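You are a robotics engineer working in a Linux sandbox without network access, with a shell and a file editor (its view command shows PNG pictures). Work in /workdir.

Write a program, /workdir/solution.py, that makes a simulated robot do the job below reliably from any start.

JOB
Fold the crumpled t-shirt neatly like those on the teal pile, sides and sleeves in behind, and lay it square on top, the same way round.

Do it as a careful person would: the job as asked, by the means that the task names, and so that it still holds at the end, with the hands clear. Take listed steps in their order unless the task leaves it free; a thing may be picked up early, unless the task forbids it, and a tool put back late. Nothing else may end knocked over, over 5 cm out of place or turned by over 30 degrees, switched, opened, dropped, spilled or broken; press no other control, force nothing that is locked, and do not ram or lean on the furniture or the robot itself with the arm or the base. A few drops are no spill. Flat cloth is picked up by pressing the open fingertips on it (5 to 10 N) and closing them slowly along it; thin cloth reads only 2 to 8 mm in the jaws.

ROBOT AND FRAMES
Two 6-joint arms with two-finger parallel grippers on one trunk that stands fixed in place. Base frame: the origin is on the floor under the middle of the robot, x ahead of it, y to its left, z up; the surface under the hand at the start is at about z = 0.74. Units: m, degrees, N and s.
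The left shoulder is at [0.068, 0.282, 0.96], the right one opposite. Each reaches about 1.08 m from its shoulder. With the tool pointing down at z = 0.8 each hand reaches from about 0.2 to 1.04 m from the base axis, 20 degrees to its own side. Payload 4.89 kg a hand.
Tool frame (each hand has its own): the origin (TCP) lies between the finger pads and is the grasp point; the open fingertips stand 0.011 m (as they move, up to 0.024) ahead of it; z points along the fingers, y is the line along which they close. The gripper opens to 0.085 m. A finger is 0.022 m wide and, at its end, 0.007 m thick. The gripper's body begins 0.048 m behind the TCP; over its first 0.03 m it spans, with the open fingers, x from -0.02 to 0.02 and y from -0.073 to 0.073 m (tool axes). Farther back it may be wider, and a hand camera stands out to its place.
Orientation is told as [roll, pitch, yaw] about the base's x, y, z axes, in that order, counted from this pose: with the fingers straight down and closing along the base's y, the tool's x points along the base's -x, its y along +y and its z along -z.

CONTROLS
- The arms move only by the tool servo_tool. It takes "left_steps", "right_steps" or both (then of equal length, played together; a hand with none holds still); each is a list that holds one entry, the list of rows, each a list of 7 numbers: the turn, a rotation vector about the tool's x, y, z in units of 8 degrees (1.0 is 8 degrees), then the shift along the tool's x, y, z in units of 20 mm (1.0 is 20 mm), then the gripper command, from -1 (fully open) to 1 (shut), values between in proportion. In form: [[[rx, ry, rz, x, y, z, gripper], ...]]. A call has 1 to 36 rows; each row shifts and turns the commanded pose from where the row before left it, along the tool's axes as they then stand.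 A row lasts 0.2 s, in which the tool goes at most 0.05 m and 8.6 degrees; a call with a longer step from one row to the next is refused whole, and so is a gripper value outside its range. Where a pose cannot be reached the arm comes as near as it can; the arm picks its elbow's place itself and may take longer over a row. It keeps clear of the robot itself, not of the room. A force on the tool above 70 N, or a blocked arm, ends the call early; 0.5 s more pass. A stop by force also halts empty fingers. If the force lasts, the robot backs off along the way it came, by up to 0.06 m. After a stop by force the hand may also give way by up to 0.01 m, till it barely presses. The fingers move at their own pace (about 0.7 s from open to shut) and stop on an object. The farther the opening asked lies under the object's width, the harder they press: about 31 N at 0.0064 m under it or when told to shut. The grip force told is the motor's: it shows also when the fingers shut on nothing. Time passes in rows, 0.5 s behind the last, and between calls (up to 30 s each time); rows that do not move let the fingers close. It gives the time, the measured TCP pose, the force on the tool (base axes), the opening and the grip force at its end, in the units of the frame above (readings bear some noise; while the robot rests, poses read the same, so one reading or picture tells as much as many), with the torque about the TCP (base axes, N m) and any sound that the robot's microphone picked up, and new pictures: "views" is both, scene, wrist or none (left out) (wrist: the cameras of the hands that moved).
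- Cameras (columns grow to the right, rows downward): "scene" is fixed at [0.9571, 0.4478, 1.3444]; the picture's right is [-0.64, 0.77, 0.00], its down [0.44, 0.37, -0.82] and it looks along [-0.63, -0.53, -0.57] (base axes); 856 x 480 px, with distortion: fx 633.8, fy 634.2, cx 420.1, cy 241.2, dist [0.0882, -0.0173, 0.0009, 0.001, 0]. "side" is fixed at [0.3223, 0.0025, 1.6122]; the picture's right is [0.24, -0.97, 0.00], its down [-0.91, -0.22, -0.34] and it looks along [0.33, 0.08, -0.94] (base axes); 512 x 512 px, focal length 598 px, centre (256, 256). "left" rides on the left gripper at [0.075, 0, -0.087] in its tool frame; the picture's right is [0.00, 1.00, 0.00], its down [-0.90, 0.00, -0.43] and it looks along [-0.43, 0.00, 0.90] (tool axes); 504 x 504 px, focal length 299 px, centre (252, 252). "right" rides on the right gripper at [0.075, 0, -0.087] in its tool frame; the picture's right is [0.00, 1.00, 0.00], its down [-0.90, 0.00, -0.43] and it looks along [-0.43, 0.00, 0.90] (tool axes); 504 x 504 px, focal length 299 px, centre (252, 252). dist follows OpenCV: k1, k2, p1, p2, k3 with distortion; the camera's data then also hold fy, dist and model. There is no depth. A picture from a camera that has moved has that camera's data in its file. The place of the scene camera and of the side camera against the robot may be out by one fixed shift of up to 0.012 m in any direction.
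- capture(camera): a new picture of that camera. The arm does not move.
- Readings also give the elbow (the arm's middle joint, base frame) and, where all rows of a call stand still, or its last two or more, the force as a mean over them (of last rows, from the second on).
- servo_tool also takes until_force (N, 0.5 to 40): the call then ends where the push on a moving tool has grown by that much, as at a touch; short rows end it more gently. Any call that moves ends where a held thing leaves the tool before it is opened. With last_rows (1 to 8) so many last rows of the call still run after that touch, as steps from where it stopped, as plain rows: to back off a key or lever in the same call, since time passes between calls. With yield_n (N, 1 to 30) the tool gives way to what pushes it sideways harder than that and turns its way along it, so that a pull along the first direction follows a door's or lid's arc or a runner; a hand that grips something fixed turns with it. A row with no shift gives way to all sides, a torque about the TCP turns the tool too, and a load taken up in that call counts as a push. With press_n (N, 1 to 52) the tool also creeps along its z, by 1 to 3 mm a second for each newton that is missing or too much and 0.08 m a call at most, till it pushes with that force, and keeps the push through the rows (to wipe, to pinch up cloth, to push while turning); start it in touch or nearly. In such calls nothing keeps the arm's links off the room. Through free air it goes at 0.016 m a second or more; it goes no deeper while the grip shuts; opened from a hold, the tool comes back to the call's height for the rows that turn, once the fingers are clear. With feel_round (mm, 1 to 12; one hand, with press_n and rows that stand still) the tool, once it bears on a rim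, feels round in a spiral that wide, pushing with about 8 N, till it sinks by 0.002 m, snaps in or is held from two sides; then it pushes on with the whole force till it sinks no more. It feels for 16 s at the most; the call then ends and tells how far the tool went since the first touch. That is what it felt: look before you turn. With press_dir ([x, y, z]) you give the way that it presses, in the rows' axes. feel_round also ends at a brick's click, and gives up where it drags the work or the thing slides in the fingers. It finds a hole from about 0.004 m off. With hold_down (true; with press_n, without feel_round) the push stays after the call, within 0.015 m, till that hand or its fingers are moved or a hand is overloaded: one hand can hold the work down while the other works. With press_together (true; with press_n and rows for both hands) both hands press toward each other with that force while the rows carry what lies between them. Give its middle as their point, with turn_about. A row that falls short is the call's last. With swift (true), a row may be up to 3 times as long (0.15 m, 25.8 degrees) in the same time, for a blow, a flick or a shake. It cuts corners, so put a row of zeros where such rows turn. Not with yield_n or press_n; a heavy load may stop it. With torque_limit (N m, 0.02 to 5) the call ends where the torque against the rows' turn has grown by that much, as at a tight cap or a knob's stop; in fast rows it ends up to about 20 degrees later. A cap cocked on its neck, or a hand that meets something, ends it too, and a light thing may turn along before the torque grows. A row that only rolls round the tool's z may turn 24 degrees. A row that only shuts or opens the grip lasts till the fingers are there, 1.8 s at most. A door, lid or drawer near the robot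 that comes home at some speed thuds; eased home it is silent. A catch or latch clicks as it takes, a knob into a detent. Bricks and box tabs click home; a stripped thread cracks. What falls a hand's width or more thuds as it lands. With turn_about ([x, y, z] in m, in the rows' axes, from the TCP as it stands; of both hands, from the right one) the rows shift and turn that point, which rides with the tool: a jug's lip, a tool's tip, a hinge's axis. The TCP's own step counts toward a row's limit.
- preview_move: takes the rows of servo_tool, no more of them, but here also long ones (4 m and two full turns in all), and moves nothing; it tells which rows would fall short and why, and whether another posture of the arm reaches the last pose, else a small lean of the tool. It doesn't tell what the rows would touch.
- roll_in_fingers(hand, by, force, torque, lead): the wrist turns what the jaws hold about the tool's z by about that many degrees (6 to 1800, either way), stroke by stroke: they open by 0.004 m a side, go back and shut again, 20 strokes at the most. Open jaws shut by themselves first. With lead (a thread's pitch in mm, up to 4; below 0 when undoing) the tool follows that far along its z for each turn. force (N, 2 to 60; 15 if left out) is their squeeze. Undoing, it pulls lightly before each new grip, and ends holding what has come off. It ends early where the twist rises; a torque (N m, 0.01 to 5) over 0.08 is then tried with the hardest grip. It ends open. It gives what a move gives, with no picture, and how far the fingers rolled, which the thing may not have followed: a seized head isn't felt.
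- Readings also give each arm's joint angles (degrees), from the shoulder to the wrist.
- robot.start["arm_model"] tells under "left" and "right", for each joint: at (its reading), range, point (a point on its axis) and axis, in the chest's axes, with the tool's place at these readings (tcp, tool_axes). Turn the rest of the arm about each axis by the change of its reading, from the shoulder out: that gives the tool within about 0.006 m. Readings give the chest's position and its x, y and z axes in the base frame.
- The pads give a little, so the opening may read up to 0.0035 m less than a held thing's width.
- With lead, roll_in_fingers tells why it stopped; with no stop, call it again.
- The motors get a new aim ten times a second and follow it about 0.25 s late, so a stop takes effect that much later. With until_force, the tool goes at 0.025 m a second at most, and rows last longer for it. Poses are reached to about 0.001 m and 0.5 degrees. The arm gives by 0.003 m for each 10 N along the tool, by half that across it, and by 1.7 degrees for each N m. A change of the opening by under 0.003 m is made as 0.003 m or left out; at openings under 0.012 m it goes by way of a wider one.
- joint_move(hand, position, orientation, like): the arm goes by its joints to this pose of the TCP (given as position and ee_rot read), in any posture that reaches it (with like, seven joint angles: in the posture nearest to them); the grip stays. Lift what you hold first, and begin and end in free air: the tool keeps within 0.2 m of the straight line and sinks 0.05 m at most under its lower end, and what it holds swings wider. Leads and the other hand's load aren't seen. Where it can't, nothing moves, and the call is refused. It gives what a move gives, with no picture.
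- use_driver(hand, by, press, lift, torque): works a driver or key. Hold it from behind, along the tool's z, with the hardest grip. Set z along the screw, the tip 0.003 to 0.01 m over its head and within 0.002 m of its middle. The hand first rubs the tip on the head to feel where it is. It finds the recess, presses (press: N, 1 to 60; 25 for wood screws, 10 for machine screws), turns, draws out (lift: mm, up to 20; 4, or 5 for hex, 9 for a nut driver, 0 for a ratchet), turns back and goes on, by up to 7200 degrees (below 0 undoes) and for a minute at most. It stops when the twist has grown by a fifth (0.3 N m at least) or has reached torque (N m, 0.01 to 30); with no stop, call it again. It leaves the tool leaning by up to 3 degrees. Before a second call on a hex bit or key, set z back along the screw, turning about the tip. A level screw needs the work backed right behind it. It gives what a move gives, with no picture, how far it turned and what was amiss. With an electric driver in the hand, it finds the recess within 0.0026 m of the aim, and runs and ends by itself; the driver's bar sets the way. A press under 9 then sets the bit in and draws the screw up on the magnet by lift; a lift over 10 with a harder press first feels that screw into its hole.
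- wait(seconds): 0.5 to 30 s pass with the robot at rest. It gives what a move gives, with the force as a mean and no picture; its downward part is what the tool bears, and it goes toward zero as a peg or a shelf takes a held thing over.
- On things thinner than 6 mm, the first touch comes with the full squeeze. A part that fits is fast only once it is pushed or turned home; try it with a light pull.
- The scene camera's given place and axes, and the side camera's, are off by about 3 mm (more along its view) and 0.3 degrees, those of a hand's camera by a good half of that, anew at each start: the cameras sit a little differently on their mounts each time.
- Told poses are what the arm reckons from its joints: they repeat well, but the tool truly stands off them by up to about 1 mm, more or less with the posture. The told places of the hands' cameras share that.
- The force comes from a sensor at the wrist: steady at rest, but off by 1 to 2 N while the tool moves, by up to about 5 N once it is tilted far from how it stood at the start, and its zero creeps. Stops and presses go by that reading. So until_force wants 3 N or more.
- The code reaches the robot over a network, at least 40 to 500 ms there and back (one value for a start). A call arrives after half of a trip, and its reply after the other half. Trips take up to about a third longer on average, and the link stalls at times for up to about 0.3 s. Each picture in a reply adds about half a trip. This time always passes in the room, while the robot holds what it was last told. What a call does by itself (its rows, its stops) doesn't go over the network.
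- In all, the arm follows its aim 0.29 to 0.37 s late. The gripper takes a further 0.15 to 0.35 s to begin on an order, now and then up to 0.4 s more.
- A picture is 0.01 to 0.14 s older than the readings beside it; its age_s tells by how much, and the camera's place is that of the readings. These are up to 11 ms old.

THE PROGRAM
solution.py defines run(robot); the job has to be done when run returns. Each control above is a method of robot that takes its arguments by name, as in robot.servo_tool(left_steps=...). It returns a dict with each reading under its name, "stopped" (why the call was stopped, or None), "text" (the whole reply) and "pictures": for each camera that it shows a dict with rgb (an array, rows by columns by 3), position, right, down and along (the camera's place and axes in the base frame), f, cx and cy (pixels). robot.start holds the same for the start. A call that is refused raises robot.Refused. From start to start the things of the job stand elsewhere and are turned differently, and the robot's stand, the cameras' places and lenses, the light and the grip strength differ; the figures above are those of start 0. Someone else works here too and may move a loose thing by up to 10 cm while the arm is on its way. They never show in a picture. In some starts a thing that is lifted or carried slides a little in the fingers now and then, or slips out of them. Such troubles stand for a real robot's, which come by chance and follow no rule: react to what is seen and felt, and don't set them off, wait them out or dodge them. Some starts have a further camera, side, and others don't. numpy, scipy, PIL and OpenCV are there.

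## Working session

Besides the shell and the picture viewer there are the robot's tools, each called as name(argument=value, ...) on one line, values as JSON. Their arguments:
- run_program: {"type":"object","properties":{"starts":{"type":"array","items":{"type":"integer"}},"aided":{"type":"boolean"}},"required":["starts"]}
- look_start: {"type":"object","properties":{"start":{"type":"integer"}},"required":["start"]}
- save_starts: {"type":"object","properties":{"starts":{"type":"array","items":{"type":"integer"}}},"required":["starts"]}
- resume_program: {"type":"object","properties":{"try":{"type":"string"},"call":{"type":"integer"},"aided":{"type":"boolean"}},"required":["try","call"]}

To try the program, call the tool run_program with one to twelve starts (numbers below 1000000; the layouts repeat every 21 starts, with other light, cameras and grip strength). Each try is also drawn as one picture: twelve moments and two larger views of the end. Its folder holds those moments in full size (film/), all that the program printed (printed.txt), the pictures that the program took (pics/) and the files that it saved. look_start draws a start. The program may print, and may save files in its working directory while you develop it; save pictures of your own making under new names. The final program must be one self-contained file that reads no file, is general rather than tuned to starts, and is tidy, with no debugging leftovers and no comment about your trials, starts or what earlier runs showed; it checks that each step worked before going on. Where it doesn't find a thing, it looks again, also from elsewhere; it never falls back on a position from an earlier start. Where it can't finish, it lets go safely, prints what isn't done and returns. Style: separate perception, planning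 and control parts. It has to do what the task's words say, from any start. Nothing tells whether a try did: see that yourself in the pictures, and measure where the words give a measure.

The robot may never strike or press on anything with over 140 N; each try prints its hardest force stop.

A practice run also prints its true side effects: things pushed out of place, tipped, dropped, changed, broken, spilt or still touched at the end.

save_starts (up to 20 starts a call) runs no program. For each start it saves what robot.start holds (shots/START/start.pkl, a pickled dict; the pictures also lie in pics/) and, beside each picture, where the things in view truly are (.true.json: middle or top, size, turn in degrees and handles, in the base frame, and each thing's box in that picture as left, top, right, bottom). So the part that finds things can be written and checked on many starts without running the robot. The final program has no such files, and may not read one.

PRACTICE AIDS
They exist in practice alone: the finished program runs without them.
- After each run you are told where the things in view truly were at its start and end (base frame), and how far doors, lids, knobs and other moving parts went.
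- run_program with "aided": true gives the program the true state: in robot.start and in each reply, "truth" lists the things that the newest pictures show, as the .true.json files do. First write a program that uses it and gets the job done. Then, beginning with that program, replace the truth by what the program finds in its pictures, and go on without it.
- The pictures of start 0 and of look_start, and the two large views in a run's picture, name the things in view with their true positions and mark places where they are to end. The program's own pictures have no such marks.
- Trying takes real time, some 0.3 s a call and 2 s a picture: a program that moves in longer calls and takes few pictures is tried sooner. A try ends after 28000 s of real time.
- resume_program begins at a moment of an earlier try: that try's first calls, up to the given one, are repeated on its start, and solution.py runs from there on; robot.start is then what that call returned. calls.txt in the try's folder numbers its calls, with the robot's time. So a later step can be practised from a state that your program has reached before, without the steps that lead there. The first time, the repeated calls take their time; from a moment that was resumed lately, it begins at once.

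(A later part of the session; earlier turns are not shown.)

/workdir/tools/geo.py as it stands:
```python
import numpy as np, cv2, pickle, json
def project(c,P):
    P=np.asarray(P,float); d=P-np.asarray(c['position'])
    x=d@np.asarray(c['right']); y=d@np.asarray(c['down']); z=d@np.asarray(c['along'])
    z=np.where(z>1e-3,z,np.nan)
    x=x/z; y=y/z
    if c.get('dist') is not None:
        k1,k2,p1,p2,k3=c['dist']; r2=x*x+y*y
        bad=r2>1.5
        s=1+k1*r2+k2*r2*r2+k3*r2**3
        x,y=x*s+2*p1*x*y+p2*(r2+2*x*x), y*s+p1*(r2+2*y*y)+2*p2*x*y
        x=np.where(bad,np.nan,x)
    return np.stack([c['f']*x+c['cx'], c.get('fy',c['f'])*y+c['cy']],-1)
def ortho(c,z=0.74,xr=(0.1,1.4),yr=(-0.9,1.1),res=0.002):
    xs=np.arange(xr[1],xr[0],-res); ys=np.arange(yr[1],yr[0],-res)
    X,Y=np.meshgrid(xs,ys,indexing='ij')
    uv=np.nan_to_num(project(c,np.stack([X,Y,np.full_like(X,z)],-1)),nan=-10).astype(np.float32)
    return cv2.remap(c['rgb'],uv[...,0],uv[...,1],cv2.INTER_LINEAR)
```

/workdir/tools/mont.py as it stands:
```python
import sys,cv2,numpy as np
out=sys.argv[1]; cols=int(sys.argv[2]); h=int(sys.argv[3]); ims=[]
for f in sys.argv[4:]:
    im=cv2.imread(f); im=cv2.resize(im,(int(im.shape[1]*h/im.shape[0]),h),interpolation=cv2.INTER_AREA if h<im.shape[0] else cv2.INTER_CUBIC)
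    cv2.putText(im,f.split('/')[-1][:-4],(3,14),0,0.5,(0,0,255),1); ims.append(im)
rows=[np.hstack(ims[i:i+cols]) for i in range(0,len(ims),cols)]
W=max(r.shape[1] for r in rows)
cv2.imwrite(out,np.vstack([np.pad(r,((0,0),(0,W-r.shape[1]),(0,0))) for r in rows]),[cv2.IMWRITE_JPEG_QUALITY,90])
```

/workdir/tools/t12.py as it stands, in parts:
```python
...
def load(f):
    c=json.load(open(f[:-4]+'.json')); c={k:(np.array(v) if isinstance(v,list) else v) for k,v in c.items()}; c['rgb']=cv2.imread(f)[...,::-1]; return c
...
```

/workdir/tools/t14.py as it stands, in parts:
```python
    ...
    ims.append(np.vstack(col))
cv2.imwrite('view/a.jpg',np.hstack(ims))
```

run_program(starts=[17,4,6,2,13,8])

```text
start 17: the program ran to its end; ended at 360 s after 88 calls; force stops 0; side effects: none; picture: runs/017_start17/film.png
truly, at the start (base frame, m): teal t-shirt middle [0.829, 0.39, 0.766], its own corners (two of the hem, then the upper outer ends) [[0.78, 0.356, 0.746], [0.796, 0.408, 0.742], [0.846, 0.359, 0.741], [0.798, 0.533, 0.747]], the middle of its top edge [0.861, 0.436, 0.742], 20% lying open; folded teal t-shirt middle [0.697, 0.049, 0.771], turned -93.0 degrees; folded teal t-shirt middle [0.706, 0.049, 0.75], turned -96.0 degrees
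truly, at the end (base frame, m): teal t-shirt middle [0.788, 0.324, 0.746], its own corners (two of the hem, then the upper outer ends) [[0.524, 0.441, 0.751], [0.549, 0.254, 0.741], [0.926, 0.299, 0.741], [0.884, 0.568, 0.743]], the middle of its top edge [1.005, 0.308, 0.742], 74% lying open; folded teal t-shirt middle [0.697, 0.049, 0.771], turned -93.0 degrees; folded teal t-shirt middle [0.706, 0.049, 0.75], turned -96.0 degrees
50 out 0.025 tucked False
STEP tuck_right
[83] work/tuck_right/grasp_side/grasp t=332.8 real=1736 l [0.815, 0.32, 0.868] [0, 0, -14] F1 g39.5 | r [0.582, 0.382, 0.87] [0, -24, 11] F1 g40.0 
[84] work/tuck_right/grasp_side/grasp/pinch t=334.7 real=1739 l [0.817, 0.322, 0.768] [0, 0, -14] F1 g39.5 | r [0.584, 0.382, 0.771] [0, -24, 11] F1 g40.0 
[85] work/tuck_right/grasp_side/grasp/pinch/press t=343.0 real=1787 l [0.816, 0.322, 0.766] [0, 0, -14] F7 g3.5 | r [0.586, 0.383, 0.767] [0, -24, 11] F6 g2.7 
END_LEAN 20
PLAN ([0.54, 0.298], 0.0)
[86] work/tuck_right t=353.1 real=1854 l [0.945, 0.514, 1.036] [1, -12, 0] F2 g3.5 | r [0.562, 0.472, 1.029] [50, -21, 15] F4 g2.7 
[87] work/tuck_right t=357.4 real=1881 l [0.95, 0.213, 0.779] [-2, -6, 0] F1 g3.5 | r [0.567, 0.208, 0.779] [11, 5, 25] F2 g2.7 
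[88] work/tuck_right/release t=360.2 real=1893 l [0.95, 0.188, 0.848] [-2, -6, 0] F2 g20.5 | r [0.566, 0.183, 0.849] [11, 5, 25] F1 g19.5 
Not done: the t-shirt does not lie folded on the pile.
............................................................................................................................................................................................................................................................................................................................................................................................................................................................................................................................................................................................................................................................................................................................................................................................................................................................................................................................................................................................................................................................................................................................................................................................................................................................................................................................................................................................................................................................................................................................................................

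start 4: the program ran to its end; ended at 196 s after 47 calls; force stops 0; side effects: none; picture: runs/017_start4/film.png
truly, at the start (base frame, m): teal t-shirt middle [0.853, 0.307, 0.767], its own corners (two of the hem, then the upper outer ends) [[0.796, 0.289, 0.746], [0.826, 0.333, 0.742], [0.859, 0.273, 0.741], [0.865, 0.453, 0.747]], the middle of its top edge [0.896, 0.341, 0.742], 20% lying open
truly, at the end (base frame, m): teal t-shirt middle [0.816, 0.042, 0.796], its own corners (two of the hem, then the upper outer ends) [[0.889, 0.149, 0.785], [0.943, -0.003, 0.783], [0.865, 0.058, 0.797], [0.872, 0.05, 0.803]], the middle of its top edge [0.918, 0.113, 0.783], 31% lying open; folded teal t-shirt middle [0.816, 0.042, 0.771], turned -63.0 degrees; folded teal t-shirt middle [0.823, 0.05, 0.75], turned -66.0 degrees
.5 
[42] work/stack/grasp/pinch t=171.3 real=1060 l [0.78, 0.394, 0.769] [0, 0, -69] F1 g50.5 | r [0.837, 0.227, 0.768] [0, 45, -94] F2 g50.5 
[43] work/stack/grasp/pinch/press t=180.5 real=1150 l [0.781, 0.393, 0.771] [0, 0, -69] F7 g6.8 | r [0.836, 0.23, 0.766] [0, 45, -94] F6 g4.3 
[44] work/stack t=185.5 real=1204 l [0.895, 0.176, 1.062] [8, -8, -64] F1 g6.8 | r [0.962, 0.01, 1.051] [32, 53, -73] F2 g4.0 
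HOVER ([0.818, 0.046], 27.0)
HOVER None
[45] work/stack t=190.1 real=1249 l [0.685, 0.067, 0.823] [20, 0, -64] F1 g6.8 | r [0.76, -0.093, 0.813] [29, 50, -67] F1 g4.0 
[46] work/stack/release t=192.7 real=1270 l [0.658, 0.054, 0.893] [20, 0, -64] F1 g21.7 | r [0.733, -0.107, 0.882] [29, 50, -67] F2 g22.0 
[47] work/stack t=196.3 real=1275 l [0.481, 0.359, 1.126] [0, 0, 0] F1 g85.3 | r [0.704, 0.042, 1.176] [0, -9, 0] F1 g85.3 
INSPECT True pile ([0.818, 0.044], 26.5) print ([0.017, 0.003], np.float64(4.0)) extent [-0.122 -0.117] [0.124 0.118]
The t-shirt lies folded on the pile.
............................................................................................................................................................................................................................................................................................................................................................................................................................................................................................................................................................................................................................................................................................................................................................................................................................................................................................................................................................................................................................................................................................................................................................................................................................................................................................................................................................................................................................................................................................................................................................

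start 6: the program ran to its end; ended at 398 s after 97 calls; force stops 0; side effects: none; picture: runs/017_start6/film.png
truly, at the start (base frame, m): teal t-shirt middle [0.777, 0.442, 0.766], its own corners (two of the hem, then the upper outer ends) [[0.726, 0.412, 0.746], [0.746, 0.462, 0.742], [0.791, 0.41, 0.741], [0.758, 0.587, 0.747]], the middle of its top edge [0.813, 0.485, 0.742], 20% lying open; folded teal t-shirt middle [0.799, 0.083, 0.771], turned -72.0 degrees
truly, at the end (base frame, m): teal t-shirt middle [0.761, 0.367, 0.746], its own corners (two of the hem, then the upper outer ends) [[0.475, 0.435, 0.751], [0.538, 0.283, 0.741], [0.883, 0.373, 0.741], [0.801, 0.62, 0.747]], the middle of its top edge [0.973, 0.395, 0.742], 75% lying open; folded teal t-shirt middle [0.799, 0.083, 0.771], turned -72.0 degrees; folded teal t-shirt middle [0.808, 0.096, 0.75], turned -75.0 degrees
.153 min 0.157 out 0.020 tucked False
STEP tuck_right
[92] work/tuck_right/grasp_side/grasp t=371.5 real=2281 l [0.742, 0.369, 0.868] [0, 0, -5] F1 g40.0 | r [0.505, 0.396, 0.868] [5, -18, -6] F1 g39.6 
[93] work/tuck_right/grasp_side/grasp/pinch t=373.1 real=2284 l [0.742, 0.37, 0.768] [0, 0, -5] F2 g40.0 | r [0.506, 0.399, 0.77] [0, -16, -6] F1 g39.6 
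[94] work/tuck_right/grasp_side/grasp/pinch/press t=381.2 real=2344 l [0.742, 0.37, 0.766] [0, 0, -6] F7 g4.0 | r [0.507, 0.4, 0.768] [0, -16, -6] F6 g4.0 
END_LEAN 20
PLAN ([0.524, 0.292], 10.0)
[95] work/tuck_right t=391.7 real=2406 l [0.897, 0.543, 1.003] [0, 0, 10] F1 g4.0 | r [0.519, 0.456, 0.994] [49, 1, 10] F2 g3.6 
[96] work/tuck_right t=395.2 real=2428 l [0.943, 0.28, 0.779] [0, 0, 10] F1 g4.0 | r [0.566, 0.208, 0.78] [9, 8, 11] F1 g3.2 
[97] work/tuck_right/release t=397.7 real=2439 l [0.948, 0.257, 0.849] [0, 0, 10] F1 g20.0 | r [0.57, 0.183, 0.849] [9, 8, 11] F0 g20.4 
Not done: the t-shirt does not lie folded on the pile.
............................................................................................................................................................................................................................................................................................................................................................................................................................................................................................................................................................................................................................................................................................................................................................................................................................................................................................................................................................................................................................................................................................................................................................................................................................................................................................................................................................................................................................................................................................................................................................

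start 2: the program ran to its end; ended at 188 s after 47 calls; force stops 0; side effects: none; picture: runs/017_start2/film.png
truly, at the start (base frame, m): teal t-shirt middle [0.518, 0.02, 0.766], its own corners (two of the hem, then the upper outer ends) [[0.463, -0.004, 0.746], [0.489, 0.044, 0.742], [0.528, -0.013, 0.741], [0.515, 0.166, 0.747]], the middle of its top edge [0.557, 0.059, 0.742], 21% lying open; folded teal t-shirt middle [0.505, -0.364, 0.771], turned -70.0 degrees; folded teal t-shirt middle [0.514, -0.353, 0.75], turned -72.0 degrees
truly, at the end (base frame, m): teal t-shirt middle [0.504, -0.361, 0.796], its own corners (two of the hem, then the upper outer ends) [[0.587, -0.28, 0.789], [0.623, -0.396, 0.787], [0.544, -0.357, 0.794], [0.571, -0.362, 0.802]], the middle of its top edge [0.612, -0.314, 0.782], 29% lying open; folded teal t-shirt middle [0.505, -0.364, 0.771], turned -70.0 degrees; folded teal t-shirt middle [0.514, -0.353, 0.75], turned -72.0 degrees
rk/stack/grasp/pinch t=159.0 real=941 l [0.624, 0.129, 0.769] [0, 0, -63] F1 g50.4 | r [0.699, -0.018, 0.77] [0, -8, 117] F1 g50.4 
[43] work/stack/grasp/pinch/press t=169.2 real=1051 l [0.625, 0.128, 0.768] [0, 0, -63] F6 g6.4 | r [0.699, -0.018, 0.769] [0, -8, 117] F6 g5.6 
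[44] work/stack t=174.9 real=1109 l [0.606, -0.241, 1.063] [2, -6, -70] F2 g6.4 | r [0.663, -0.397, 1.065] [0, -8, 110] F1 g5.6 
HOVER ([0.506, -0.361], 20.5)
HOVER None
[45] work/stack t=180.0 real=1160 l [0.383, -0.324, 0.824] [20, 0, -70] F3 g6.4 | r [0.44, -0.478, 0.822] [-15, -10, 113] F1 g5.6 
[46] work/stack/release t=182.8 real=1191 l [0.358, -0.332, 0.894] [8, 0, -70] F2 g22.4 | r [0.411, -0.488, 0.892] [-15, -10, 113] F0 g21.6 
[47] work/stack t=187.4 real=1198 l [0.477, 0.361, 1.125] [0, 0, 0] F2 g85.2 | r [0.586, -0.364, 1.174] [0, 10, 0] F1 g85.2 
INSPECT True pile ([0.51, -0.363], 20.0) print ([0.014, 0.008], np.float64(0.0)) extent [-0.116 -0.105] [0.123 0.119]
The t-shirt lies folded on the pile.
............................................................................................................................................................................................................................................................................................................................................................................................................................................................................................................................................................................................................................................................................................................................................................................................................................................................................................................................................................................................................................................................................................................................................................................................................................................................................................................................................................................................................................................................................................................................................................

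start 13: the program ran to its end; ended at 187 s after 47 calls; force stops 0; side effects: none; picture: runs/017_start13/film.png
truly, at the start (base frame, m): teal t-shirt middle [0.738, 0.331, 0.766], its own corners (two of the hem, then the upper outer ends) [[0.697, 0.288, 0.746], [0.703, 0.341, 0.742], [0.761, 0.304, 0.741], [0.678, 0.464, 0.747]], the middle of its top edge [0.76, 0.382, 0.742], 20% lying open; folded teal t-shirt middle [0.653, 0.011, 0.771], turned -104.0 degrees; folded teal t-shirt middle [0.663, 0.009, 0.75], turned -107.0 degrees
truly, at the end (base frame, m): teal t-shirt middle [0.651, 0.008, 0.794], its own corners (two of the hem, then the upper outer ends) [[0.772, 0.041, 0.786], [0.72, -0.12, 0.765], [0.694, -0.02, 0.793], [0.713, -0.028, 0.798]], the middle of its top edge [0.771, -0.01, 0.783], 31% lying open; folded teal t-shirt middle [0.653, 0.011, 0.771], turned -104.0 degrees; folded teal t-shirt middle [0.663, 0.009, 0.75], turned -107.0 degrees
tack/grasp/pinch t=161.9 real=1026 l [0.684, 0.408, 0.769] [0, 0, -68] F1 g50.0 | r [0.743, 0.252, 0.77] [0, -16, 87] F1 g50.0 
[43] work/stack/grasp/pinch/press t=170.9 real=1125 l [0.684, 0.408, 0.769] [0, 0, -68] F6 g8.4 | r [0.742, 0.253, 0.77] [0, -16, 87] F7 g4.4 
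[44] work/stack t=176.4 real=1183 l [0.804, 0.052, 1.064] [0, 0, -104] F1 g6.8 | r [0.758, -0.109, 1.062] [0, -16, 50] F1 g4.4 
HOVER ([0.654, 0.012], -14.0)
HOVER ([0.66, 0.008], -14.0)
[45] work/stack t=181.1 real=1232 l [0.58, 0.11, 0.825] [0, 0, -105] F1 g7.2 | r [0.537, -0.051, 0.823] [0, -16, 50] F1 g4.4 
[46] work/stack/release t=183.6 real=1255 l [0.551, 0.117, 0.895] [0, 0, -105] F1 g22.0 | r [0.507, -0.044, 0.893] [0, -16, 50] F0 g22.4 
[47] work/stack t=187.4 real=1262 l [0.481, 0.36, 1.126] [0, 0, 0] F0 g85.2 | r [0.67, 0.007, 1.175] [0, 3, 0] F1 g85.2 
INSPECT True pile ([0.658, 0.006], -14.5) print ([0.014, 0.002], np.float64(0.5)) extent [-0.118 -0.131] [0.124 0.122]
The t-shirt lies folded on the pile.
............................................................................................................................................................................................................................................................................................................................................................................................................................................................................................................................................................................................................................................................................................................................................................................................................................................................................................................................................................................................................................................................................................................................................................................................................................................................................................................................................................................................................................................................................................................................................................

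start 8: the program ran to its end; ended at 194 s after 47 calls; force stops 0; side effects: none; picture: runs/017_start8/film.png
truly, at the start (base frame, m): teal t-shirt middle [0.869, 0.24, 0.766], its own corners (two of the hem, then the upper outer ends) [[0.827, 0.196, 0.746], [0.833, 0.25, 0.742], [0.891, 0.213, 0.741], [0.808, 0.373, 0.747]], the middle of its top edge [0.89, 0.291, 0.742], 20% lying open; folded teal t-shirt middle [0.867, -0.072, 0.771], turned -97.0 degrees
truly, at the end (base frame, m): teal t-shirt middle [0.862, -0.069, 0.794], its own corners (two of the hem, then the upper outer ends) [[0.967, -0.028, 0.791], [0.936, -0.203, 0.763], [0.9, -0.086, 0.793], [0.908, -0.085, 0.802]], the middle of its top edge [0.979, -0.071, 0.783], 31% lying open; folded teal t-shirt middle [0.867, -0.072, 0.771], turned -97.0 degrees; folded teal t-shirt middle [0.876, -0.075, 0.75], turned -100.0 degrees
, -93] F1 g50.4 
[42] work/stack/grasp/pinch t=167.3 real=1003 l [0.827, 0.307, 0.768] [0, 0, -68] F1 g50.4 | r [0.884, 0.142, 0.769] [0, 45, -93] F2 g50.4 
[43] work/stack/grasp/pinch/press t=175.4 real=1089 l [0.828, 0.306, 0.768] [0, -1, -69] F8 g8.0 | r [0.885, 0.144, 0.768] [0, 46, -93] F8 g6.0 
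[44] work/stack t=181.1 real=1148 l [0.99, -0.0, 1.053] [40, -11, -101] F5 g7.6 | r [0.974, -0.178, 1.056] [0, 44, -122] F2 g5.3 
HOVER None
HOVER None
[45] work/stack t=186.0 real=1201 l [0.76, 0.027, 0.818] [40, 0, -98] F3 g7.6 | r [0.736, -0.148, 0.808] [59, 47, -78] F2 g5.3 
[46] work/stack/release t=188.7 real=1224 l [0.73, 0.03, 0.888] [40, 0, -98] F4 g22.3 | r [0.706, -0.144, 0.878] [59, 47, -78] F3 g22.1 
[47] work/stack t=193.2 real=1230 l [0.48, 0.361, 1.124] [0, 0, 0] F1 g85.1 | r [0.772, -0.068, 1.175] [0, -7, 0] F1 g84.9 
INSPECT True pile ([0.864, -0.069], -7.5) print ([0.012, 0.002], np.float64(3.0)) extent [-0.122 -0.124] [0.112 0.123]
The t-shirt lies folded on the pile.
............................................................................................................................................................................................................................................................................................................................................................................................................................................................................................................................................................................................................................................................................................................................................................................................................................................................................................................................................................................................................................................................................................................................................................................................................................................................................................................................................................................................................................................................................................................................................................
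```

```bash
cd /workdir; cat > tools/log.sh <<'E'
#!/bin/bash
for d in runs/$1_start*; do echo == $d; grep -v '^\.\.\.' $d/printed.txt | awk '!/^\[/ || /REACH/ {print}' | sed 's/np.float64//' | cut -c1-${2:-230}; done
E
chmod +x tools/log.sh; tools/log.sh 017 | grep -v "^ROOM\|END_LEAN\|^SHIRT" | cut -c1-330 | head -120; cat > tools/ends.py <<'E'
import sys,glob,re; sys.path.insert(0,'tools')
from geo import *
ims=[]
for d in sys.argv[1:]:
    T=open(f'runs/{d}/printed.txt').read(); m=re.findall(r'INSPECT \w+ pile \(\[(.*?)\], (.*?)\)',T)
    if not m: continue
    p=np.array(eval(m[-1][0])); h=float(m[-1][1]); f=sorted(glob.glob(f'runs/{d}/pics/*_right.png'))[-1]
    c=json.load(open(f[:-4]+'.json')); c['rgb']=cv2.imread(f); H=0.23; res=0.0008
    o=ortho(c,0.8,(p[0]-H,p[0]+H),(p[1]-H,p[1]+H),res); n=o.shape[0]
    o=cv2.warpAffine(o,cv2.getRotationMatrix2D((n/2,n/2),-h,1),(n,n)); k=int(0.165/res); o=o[n//2-k:n//2+k,n//2-k:n//2+k].copy()
    g=np.clip(o*(100/np.median(o[k-60:k+60,k-60:k+60,1])),0,255).astype(np.uint8)
    for a,b,col in((.122,.1075,(0,0,255)),):
        cv2.rectangle(g,(int(k-b/res),int(k-a/res)),(int(k+b/res),int(k+a/res)),col,1)
    cv2.putText(g,d,(3,14),0,0.5,(255,0,0),1); ims.append(g)
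cols=3 if len(ims)>4 else len(ims) if len(ims)<4 else 2
while len(ims)%cols: ims.append(ims[0]*0)
cv2.imwrite('view/a.jpg',np.vstack([np.hstack(ims[i:i+cols]) for i in range(0,len(ims),cols)]))
E
python3 tools/ends.py 017_start4 017_start2 017_start13 017_start8
```

```text
== runs/017_start13
STEP shake_out
STEP spread
  OUTLINE collar 0.119 length 0.358 spread True | left print 0.196 hem 0.162 min 0.165 out 0.011 tucked False | right print 0.205 hem 0.153 min 0.156 out 0.019 tucked False
STEP tuck_right
PLAN ([0.49, 0.246], 20.0)
  OUTLINE collar 0.120 length 0.366 spread True | left print 0.234 hem 0.164 min 0.182 out 0.040 tucked False | right print 0.107 hem 0.090 min 0.089 out 0.001 tucked True
STEP tuck_left
  OUTLINE collar 0.113 length 0.367 spread True | left print 0.095 hem 0.091 min 0.090 out 0.002 tucked True | right print 0.113 hem 0.103 min 0.104 out 0.001 tucked True
STEP stack
HOVER ([0.654, 0.012], -14.0)
HOVER ([0.66, 0.008], -14.0)
INSPECT True pile ([0.658, 0.006], -14.5) print ([0.014, 0.002], (0.5)) extent [-0.118 -0.131] [0.124 0.122]
The t-shirt lies folded on the pile.
== runs/017_start17
STEP shake_out
STEP spread
  OUTLINE collar 0.117 length 0.228 spread True | left print 0.194 hem 0.146 min 0.152 out 0.008 tucked False | right print 0.206 hem 0.153 min 0.150 out 0.017 tucked False
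STEP tuck_right
PLAN ([0.54, 0.298], 0.0)
  OUTLINE collar 0.116 length 0.360 spread True | left print 0.225 hem 0.164 min 0.179 out 0.040 tucked False | right print 0.108 hem 0.079 min 0.079 out 0.001 tucked True
STEP tuck_left
[35] work/tuck_left/grasp_side/grasp t=152.3 real=1001 l [0.87, 0.392, 0.996] [0, 0, 3] F1 g40.5 | r [0.568, 0.294, 0.947] [-44, 18, 128] F4 g40.5  REACH row 20 (row 20: the arm would meet the other arm; short by 0.016 m and 0.0 d
Looking again, as the left hand fell short.
  OUTLINE collar 0.116 length 0.362 spread True | left print 0.225 hem 0.164 min 0.178 out 0.041 tucked False | right print 0.108 hem 0.079 min 0.079 out 0.002 tucked True
STEP tuck_left
Looking again, as stopped in row 4 (left hand): the arm was blocked (arm near the other arm); the commanded pose is now the measured one.
  OUTLINE collar 0.116 length 0.362 spread True | left print 0.225 hem 0.163 min 0.177 out 0.041 tucked False | right print 0.109 hem 0.079 min 0.079 out 0.002 tucked True
STEP tuck_left
Looking again, as stopped in row 3 (left hand): the arm was blocked (arm near the other arm); the commanded pose is now the measured one.
  OUTLINE collar 0.116 length 0.362 spread True | left print 0.225 hem 0.164 min 0.179 out 0.040 tucked False | right print 0.108 hem 0.078 min 0.079 out 0.003 tucked True
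STEP shake_out
STEP spread
  OUTLINE collar 0.116 length 0.207 spread True | left print 0.193 hem 0.132 min 0.134 out 0.004 tucked False | right print 0.178 hem 0.189 min 0.150 out 0.025 tucked False
STEP tuck_right
PLAN ([0.54, 0.298], 0.0)
Not done: the t-shirt does not lie folded on the pile.
== runs/017_start2
STEP shake_out
STEP spread
  OUTLINE collar 0.118 length 0.359 spread True | left print 0.188 hem 0.155 min 0.156 out 0.009 tucked False | right print 0.193 hem 0.161 min 0.166 out 0.021 tucked False
STEP tuck_right
PLAN ([0.446, -0.05], 25.0)
  OUTLINE collar 0.117 length 0.368 spread True | left print 0.221 hem 0.163 min 0.180 out 0.035 tucked False | right print 0.107 hem 0.084 min 0.085 out 0.002 tucked True
STEP tuck_left
  OUTLINE collar 0.114 length 0.366 spread True | left print 0.096 hem 0.099 min 0.094 out 0.004 tucked True | right print 0.108 hem 0.095 min 0.092 out 0.002 tucked True
STEP stack
HOVER ([0.506, -0.361], 20.5)
HOVER None
INSPECT True pile ([0.51, -0.363], 20.0) print ([0.014, 0.008], (0.0)) extent [-0.116 -0.105] [0.123 0.119]
The t-shirt lies folded on the pile.
== runs/017_start4
STEP shake_out
STEP spread
  OUTLINE collar 0.113 length 0.205 spread True | left print 0.198 hem 0.151 min 0.159 out 0.008 tucked False | right print 0.195 hem 0.160 min 0.164 out 0.004 tucked False
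STEP tuck_right
PLAN ([0.59, 0.234], 20.0)
  OUTLINE collar 0.113 length 0.364 spread True | left print 0.233 hem 0.165 min 0.182 out 0.037 tucked False | right print 0.103 hem 0.073 min 0.077 out 0.003 tucked True
STEP tuck_left
  OUTLINE collar 0.108 length 0.367 spread True | left print 0.099 hem 0.107 min 0.098 out 0.007 tucked True | right print 0.109 hem 0.092 min 0.091 out 0.002 tucked True
STEP stack
HOVER ([0.818, 0.046], 27.0)
HOVER None
INSPECT True pile ([0.818, 0.044], 26.5) print ([0.017, 0.003], (4.0)) extent [-0.122 -0.117] [0.124 0.118]
The t-shirt lies folded on the pile.
== runs/017_start6
STEP shake_out
STEP spread
  OUTLINE collar 0.096 length 0.234 spread True | left print 0.192 hem 0.144 min 0.142 out 0.011 tucked False | right print 0.206 hem 0.174 min 0.175 out 0.018 tucked False
STEP tuck_right
PLAN ([0.524, 0.292], 10.0)
  OUTLINE collar 0.107 length 0.360 spread False | left print 0.241 hem 0.156 min 0.185 out 0.036 tucked False | right print 0.105 hem 0.040 min 0.056 out 0.015 tucked False
STEP shake_out
STEP spread
  OUTLINE collar 0.110 length 0.225 spread True | left print 0.191 hem 0.139 min 0.145 out 0.006 tucked False | right print 0.208 hem 0.175 min 0.179 out 0.019 tucked False
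STEP tuck_right
PLAN ([0.524, 0.292], 10.0)
  OUTLINE collar 0.114 length 0.358 spread True | left print 0.235 hem 0.159 min 0.179 out 0.035 tucked False | right print 0.104 hem 0.060 min 0.062 out 0.006 tucked False
STEP shake_out
STEP spread
  OUTLINE collar 0.114 length 0.210 spread True | left print 0.191 hem 0.138 min 0.145 out 0.006 tucked False | right print 0.208 hem 0.153 min 0.157 out 0.020 tucked False
STEP tuck_right
PLAN ([0.524, 0.292], 10.0)
Not done: the t-shirt does not lie folded on the pile.
== runs/017_start8
STEP shake_out
STEP spread
  OUTLINE collar 0.117 length 0.266 spread True | left print 0.199 hem 0.152 min 0.154 out 0.014 tucked False | right print 0.199 hem 0.155 min 0.156 out 0.020 tucked False
STEP tuck_right
PLAN ([0.64, 0.141], 20.0)
  OUTLINE collar 0.113 length 0.360 spread True | left print 0.232 hem 0.157 min 0.177 out 0.037 tucked False | right print 0.104 hem 0.073 min 0.078 out 0.006 tucked True
STEP tuck_left
  OUTLINE collar 0.107 length 0.367 spread True | left print 0.096 hem 0.123 min 0.096 out 0.005 tucked True | right print 0.104 hem 0.080 min 0.081 out 0.003 tucked True
STEP stack
HOVER None
HOVER None
INSPECT True pile ([0.864, -0.069], -7.5) print ([0.012, 0.002], (3.0)) extent [-0.122 -0.124] [0.112 0.123]
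The t-shirt lies folded on the pile.
```

View /workdir/view/a.jpg

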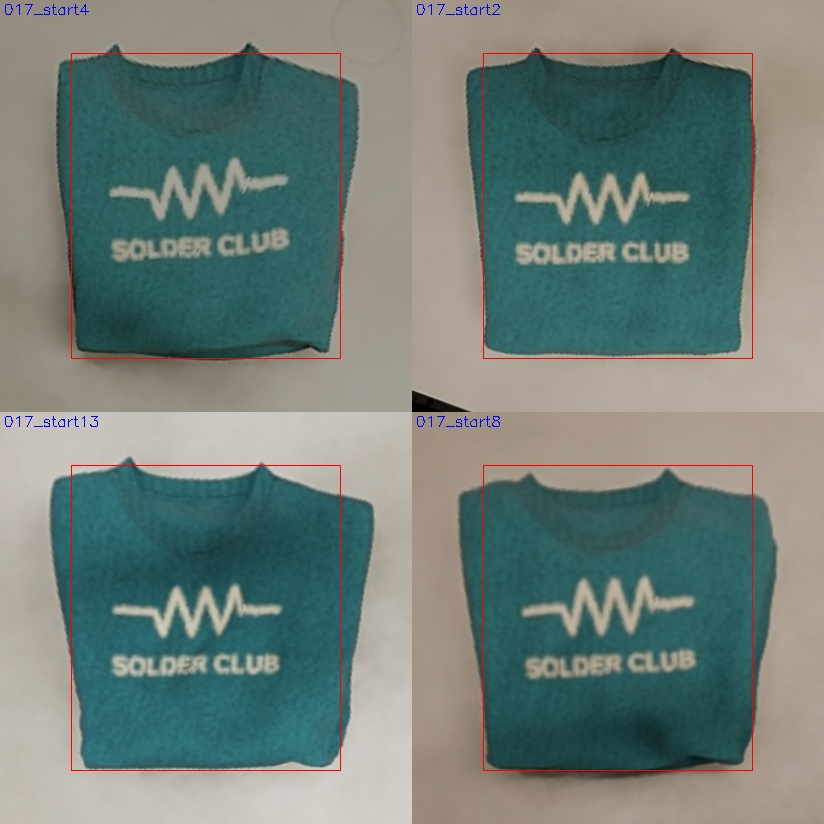

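```bash
cd /workdir && ls runs/017_start13/film runs/017_start2/film runs/017_start8/film| tr '\n' ' '; ls runs/017_start13/pics/*.png | tail -8; F=""; for s in 2 13 8 4; do F="$F $(ls runs/017_start$s/pics/*_left.png | tail -2 | head -1) $(ls runs/017_start$s/pics/*_right.png | tail -2 | head -1)"; done; python3 tools/mont.py view/a.jpg 4 400 $F;  python3 tools/mont.py view/b.jpg 2 400 runs/017_start{2,13,8,4}/film/11*
```

```text
runs/017_start13/film: 00_0s.png 01_11s.png 02_32s.png 03_42s.png 04_58s.png 05_78s.png 06_96s.png 07_117s.png 08_136s.png 09_145s.png 10_171s.png 11_187s.png  runs/017_start2/film: 00_0s.png 01_12s.png 02_32s.png 03_43s.png 04_60s.png 05_72s.png 06_93s.png 07_106s.png 08_128s.png 09_142s.png 10_169s.png 11_188s.png  runs/017_start8/film: 00_0s.png 01_12s.png 02_30s.png 03_43s.png 04_61s.png 05_74s.png 06_93s.png 07_111s.png 08_131s.png 09_150s.png 10_175s.png 11_194s.png runs/017_start13/pics/056_left.png
runs/017_start13/pics/056_right.png
runs/017_start13/pics/058_left.png
runs/017_start13/pics/058_right.png
runs/017_start13/pics/062_left.png
runs/017_start13/pics/062_right.png
runs/017_start13/pics/066_left.png
runs/017_start13/pics/066_right.png
```

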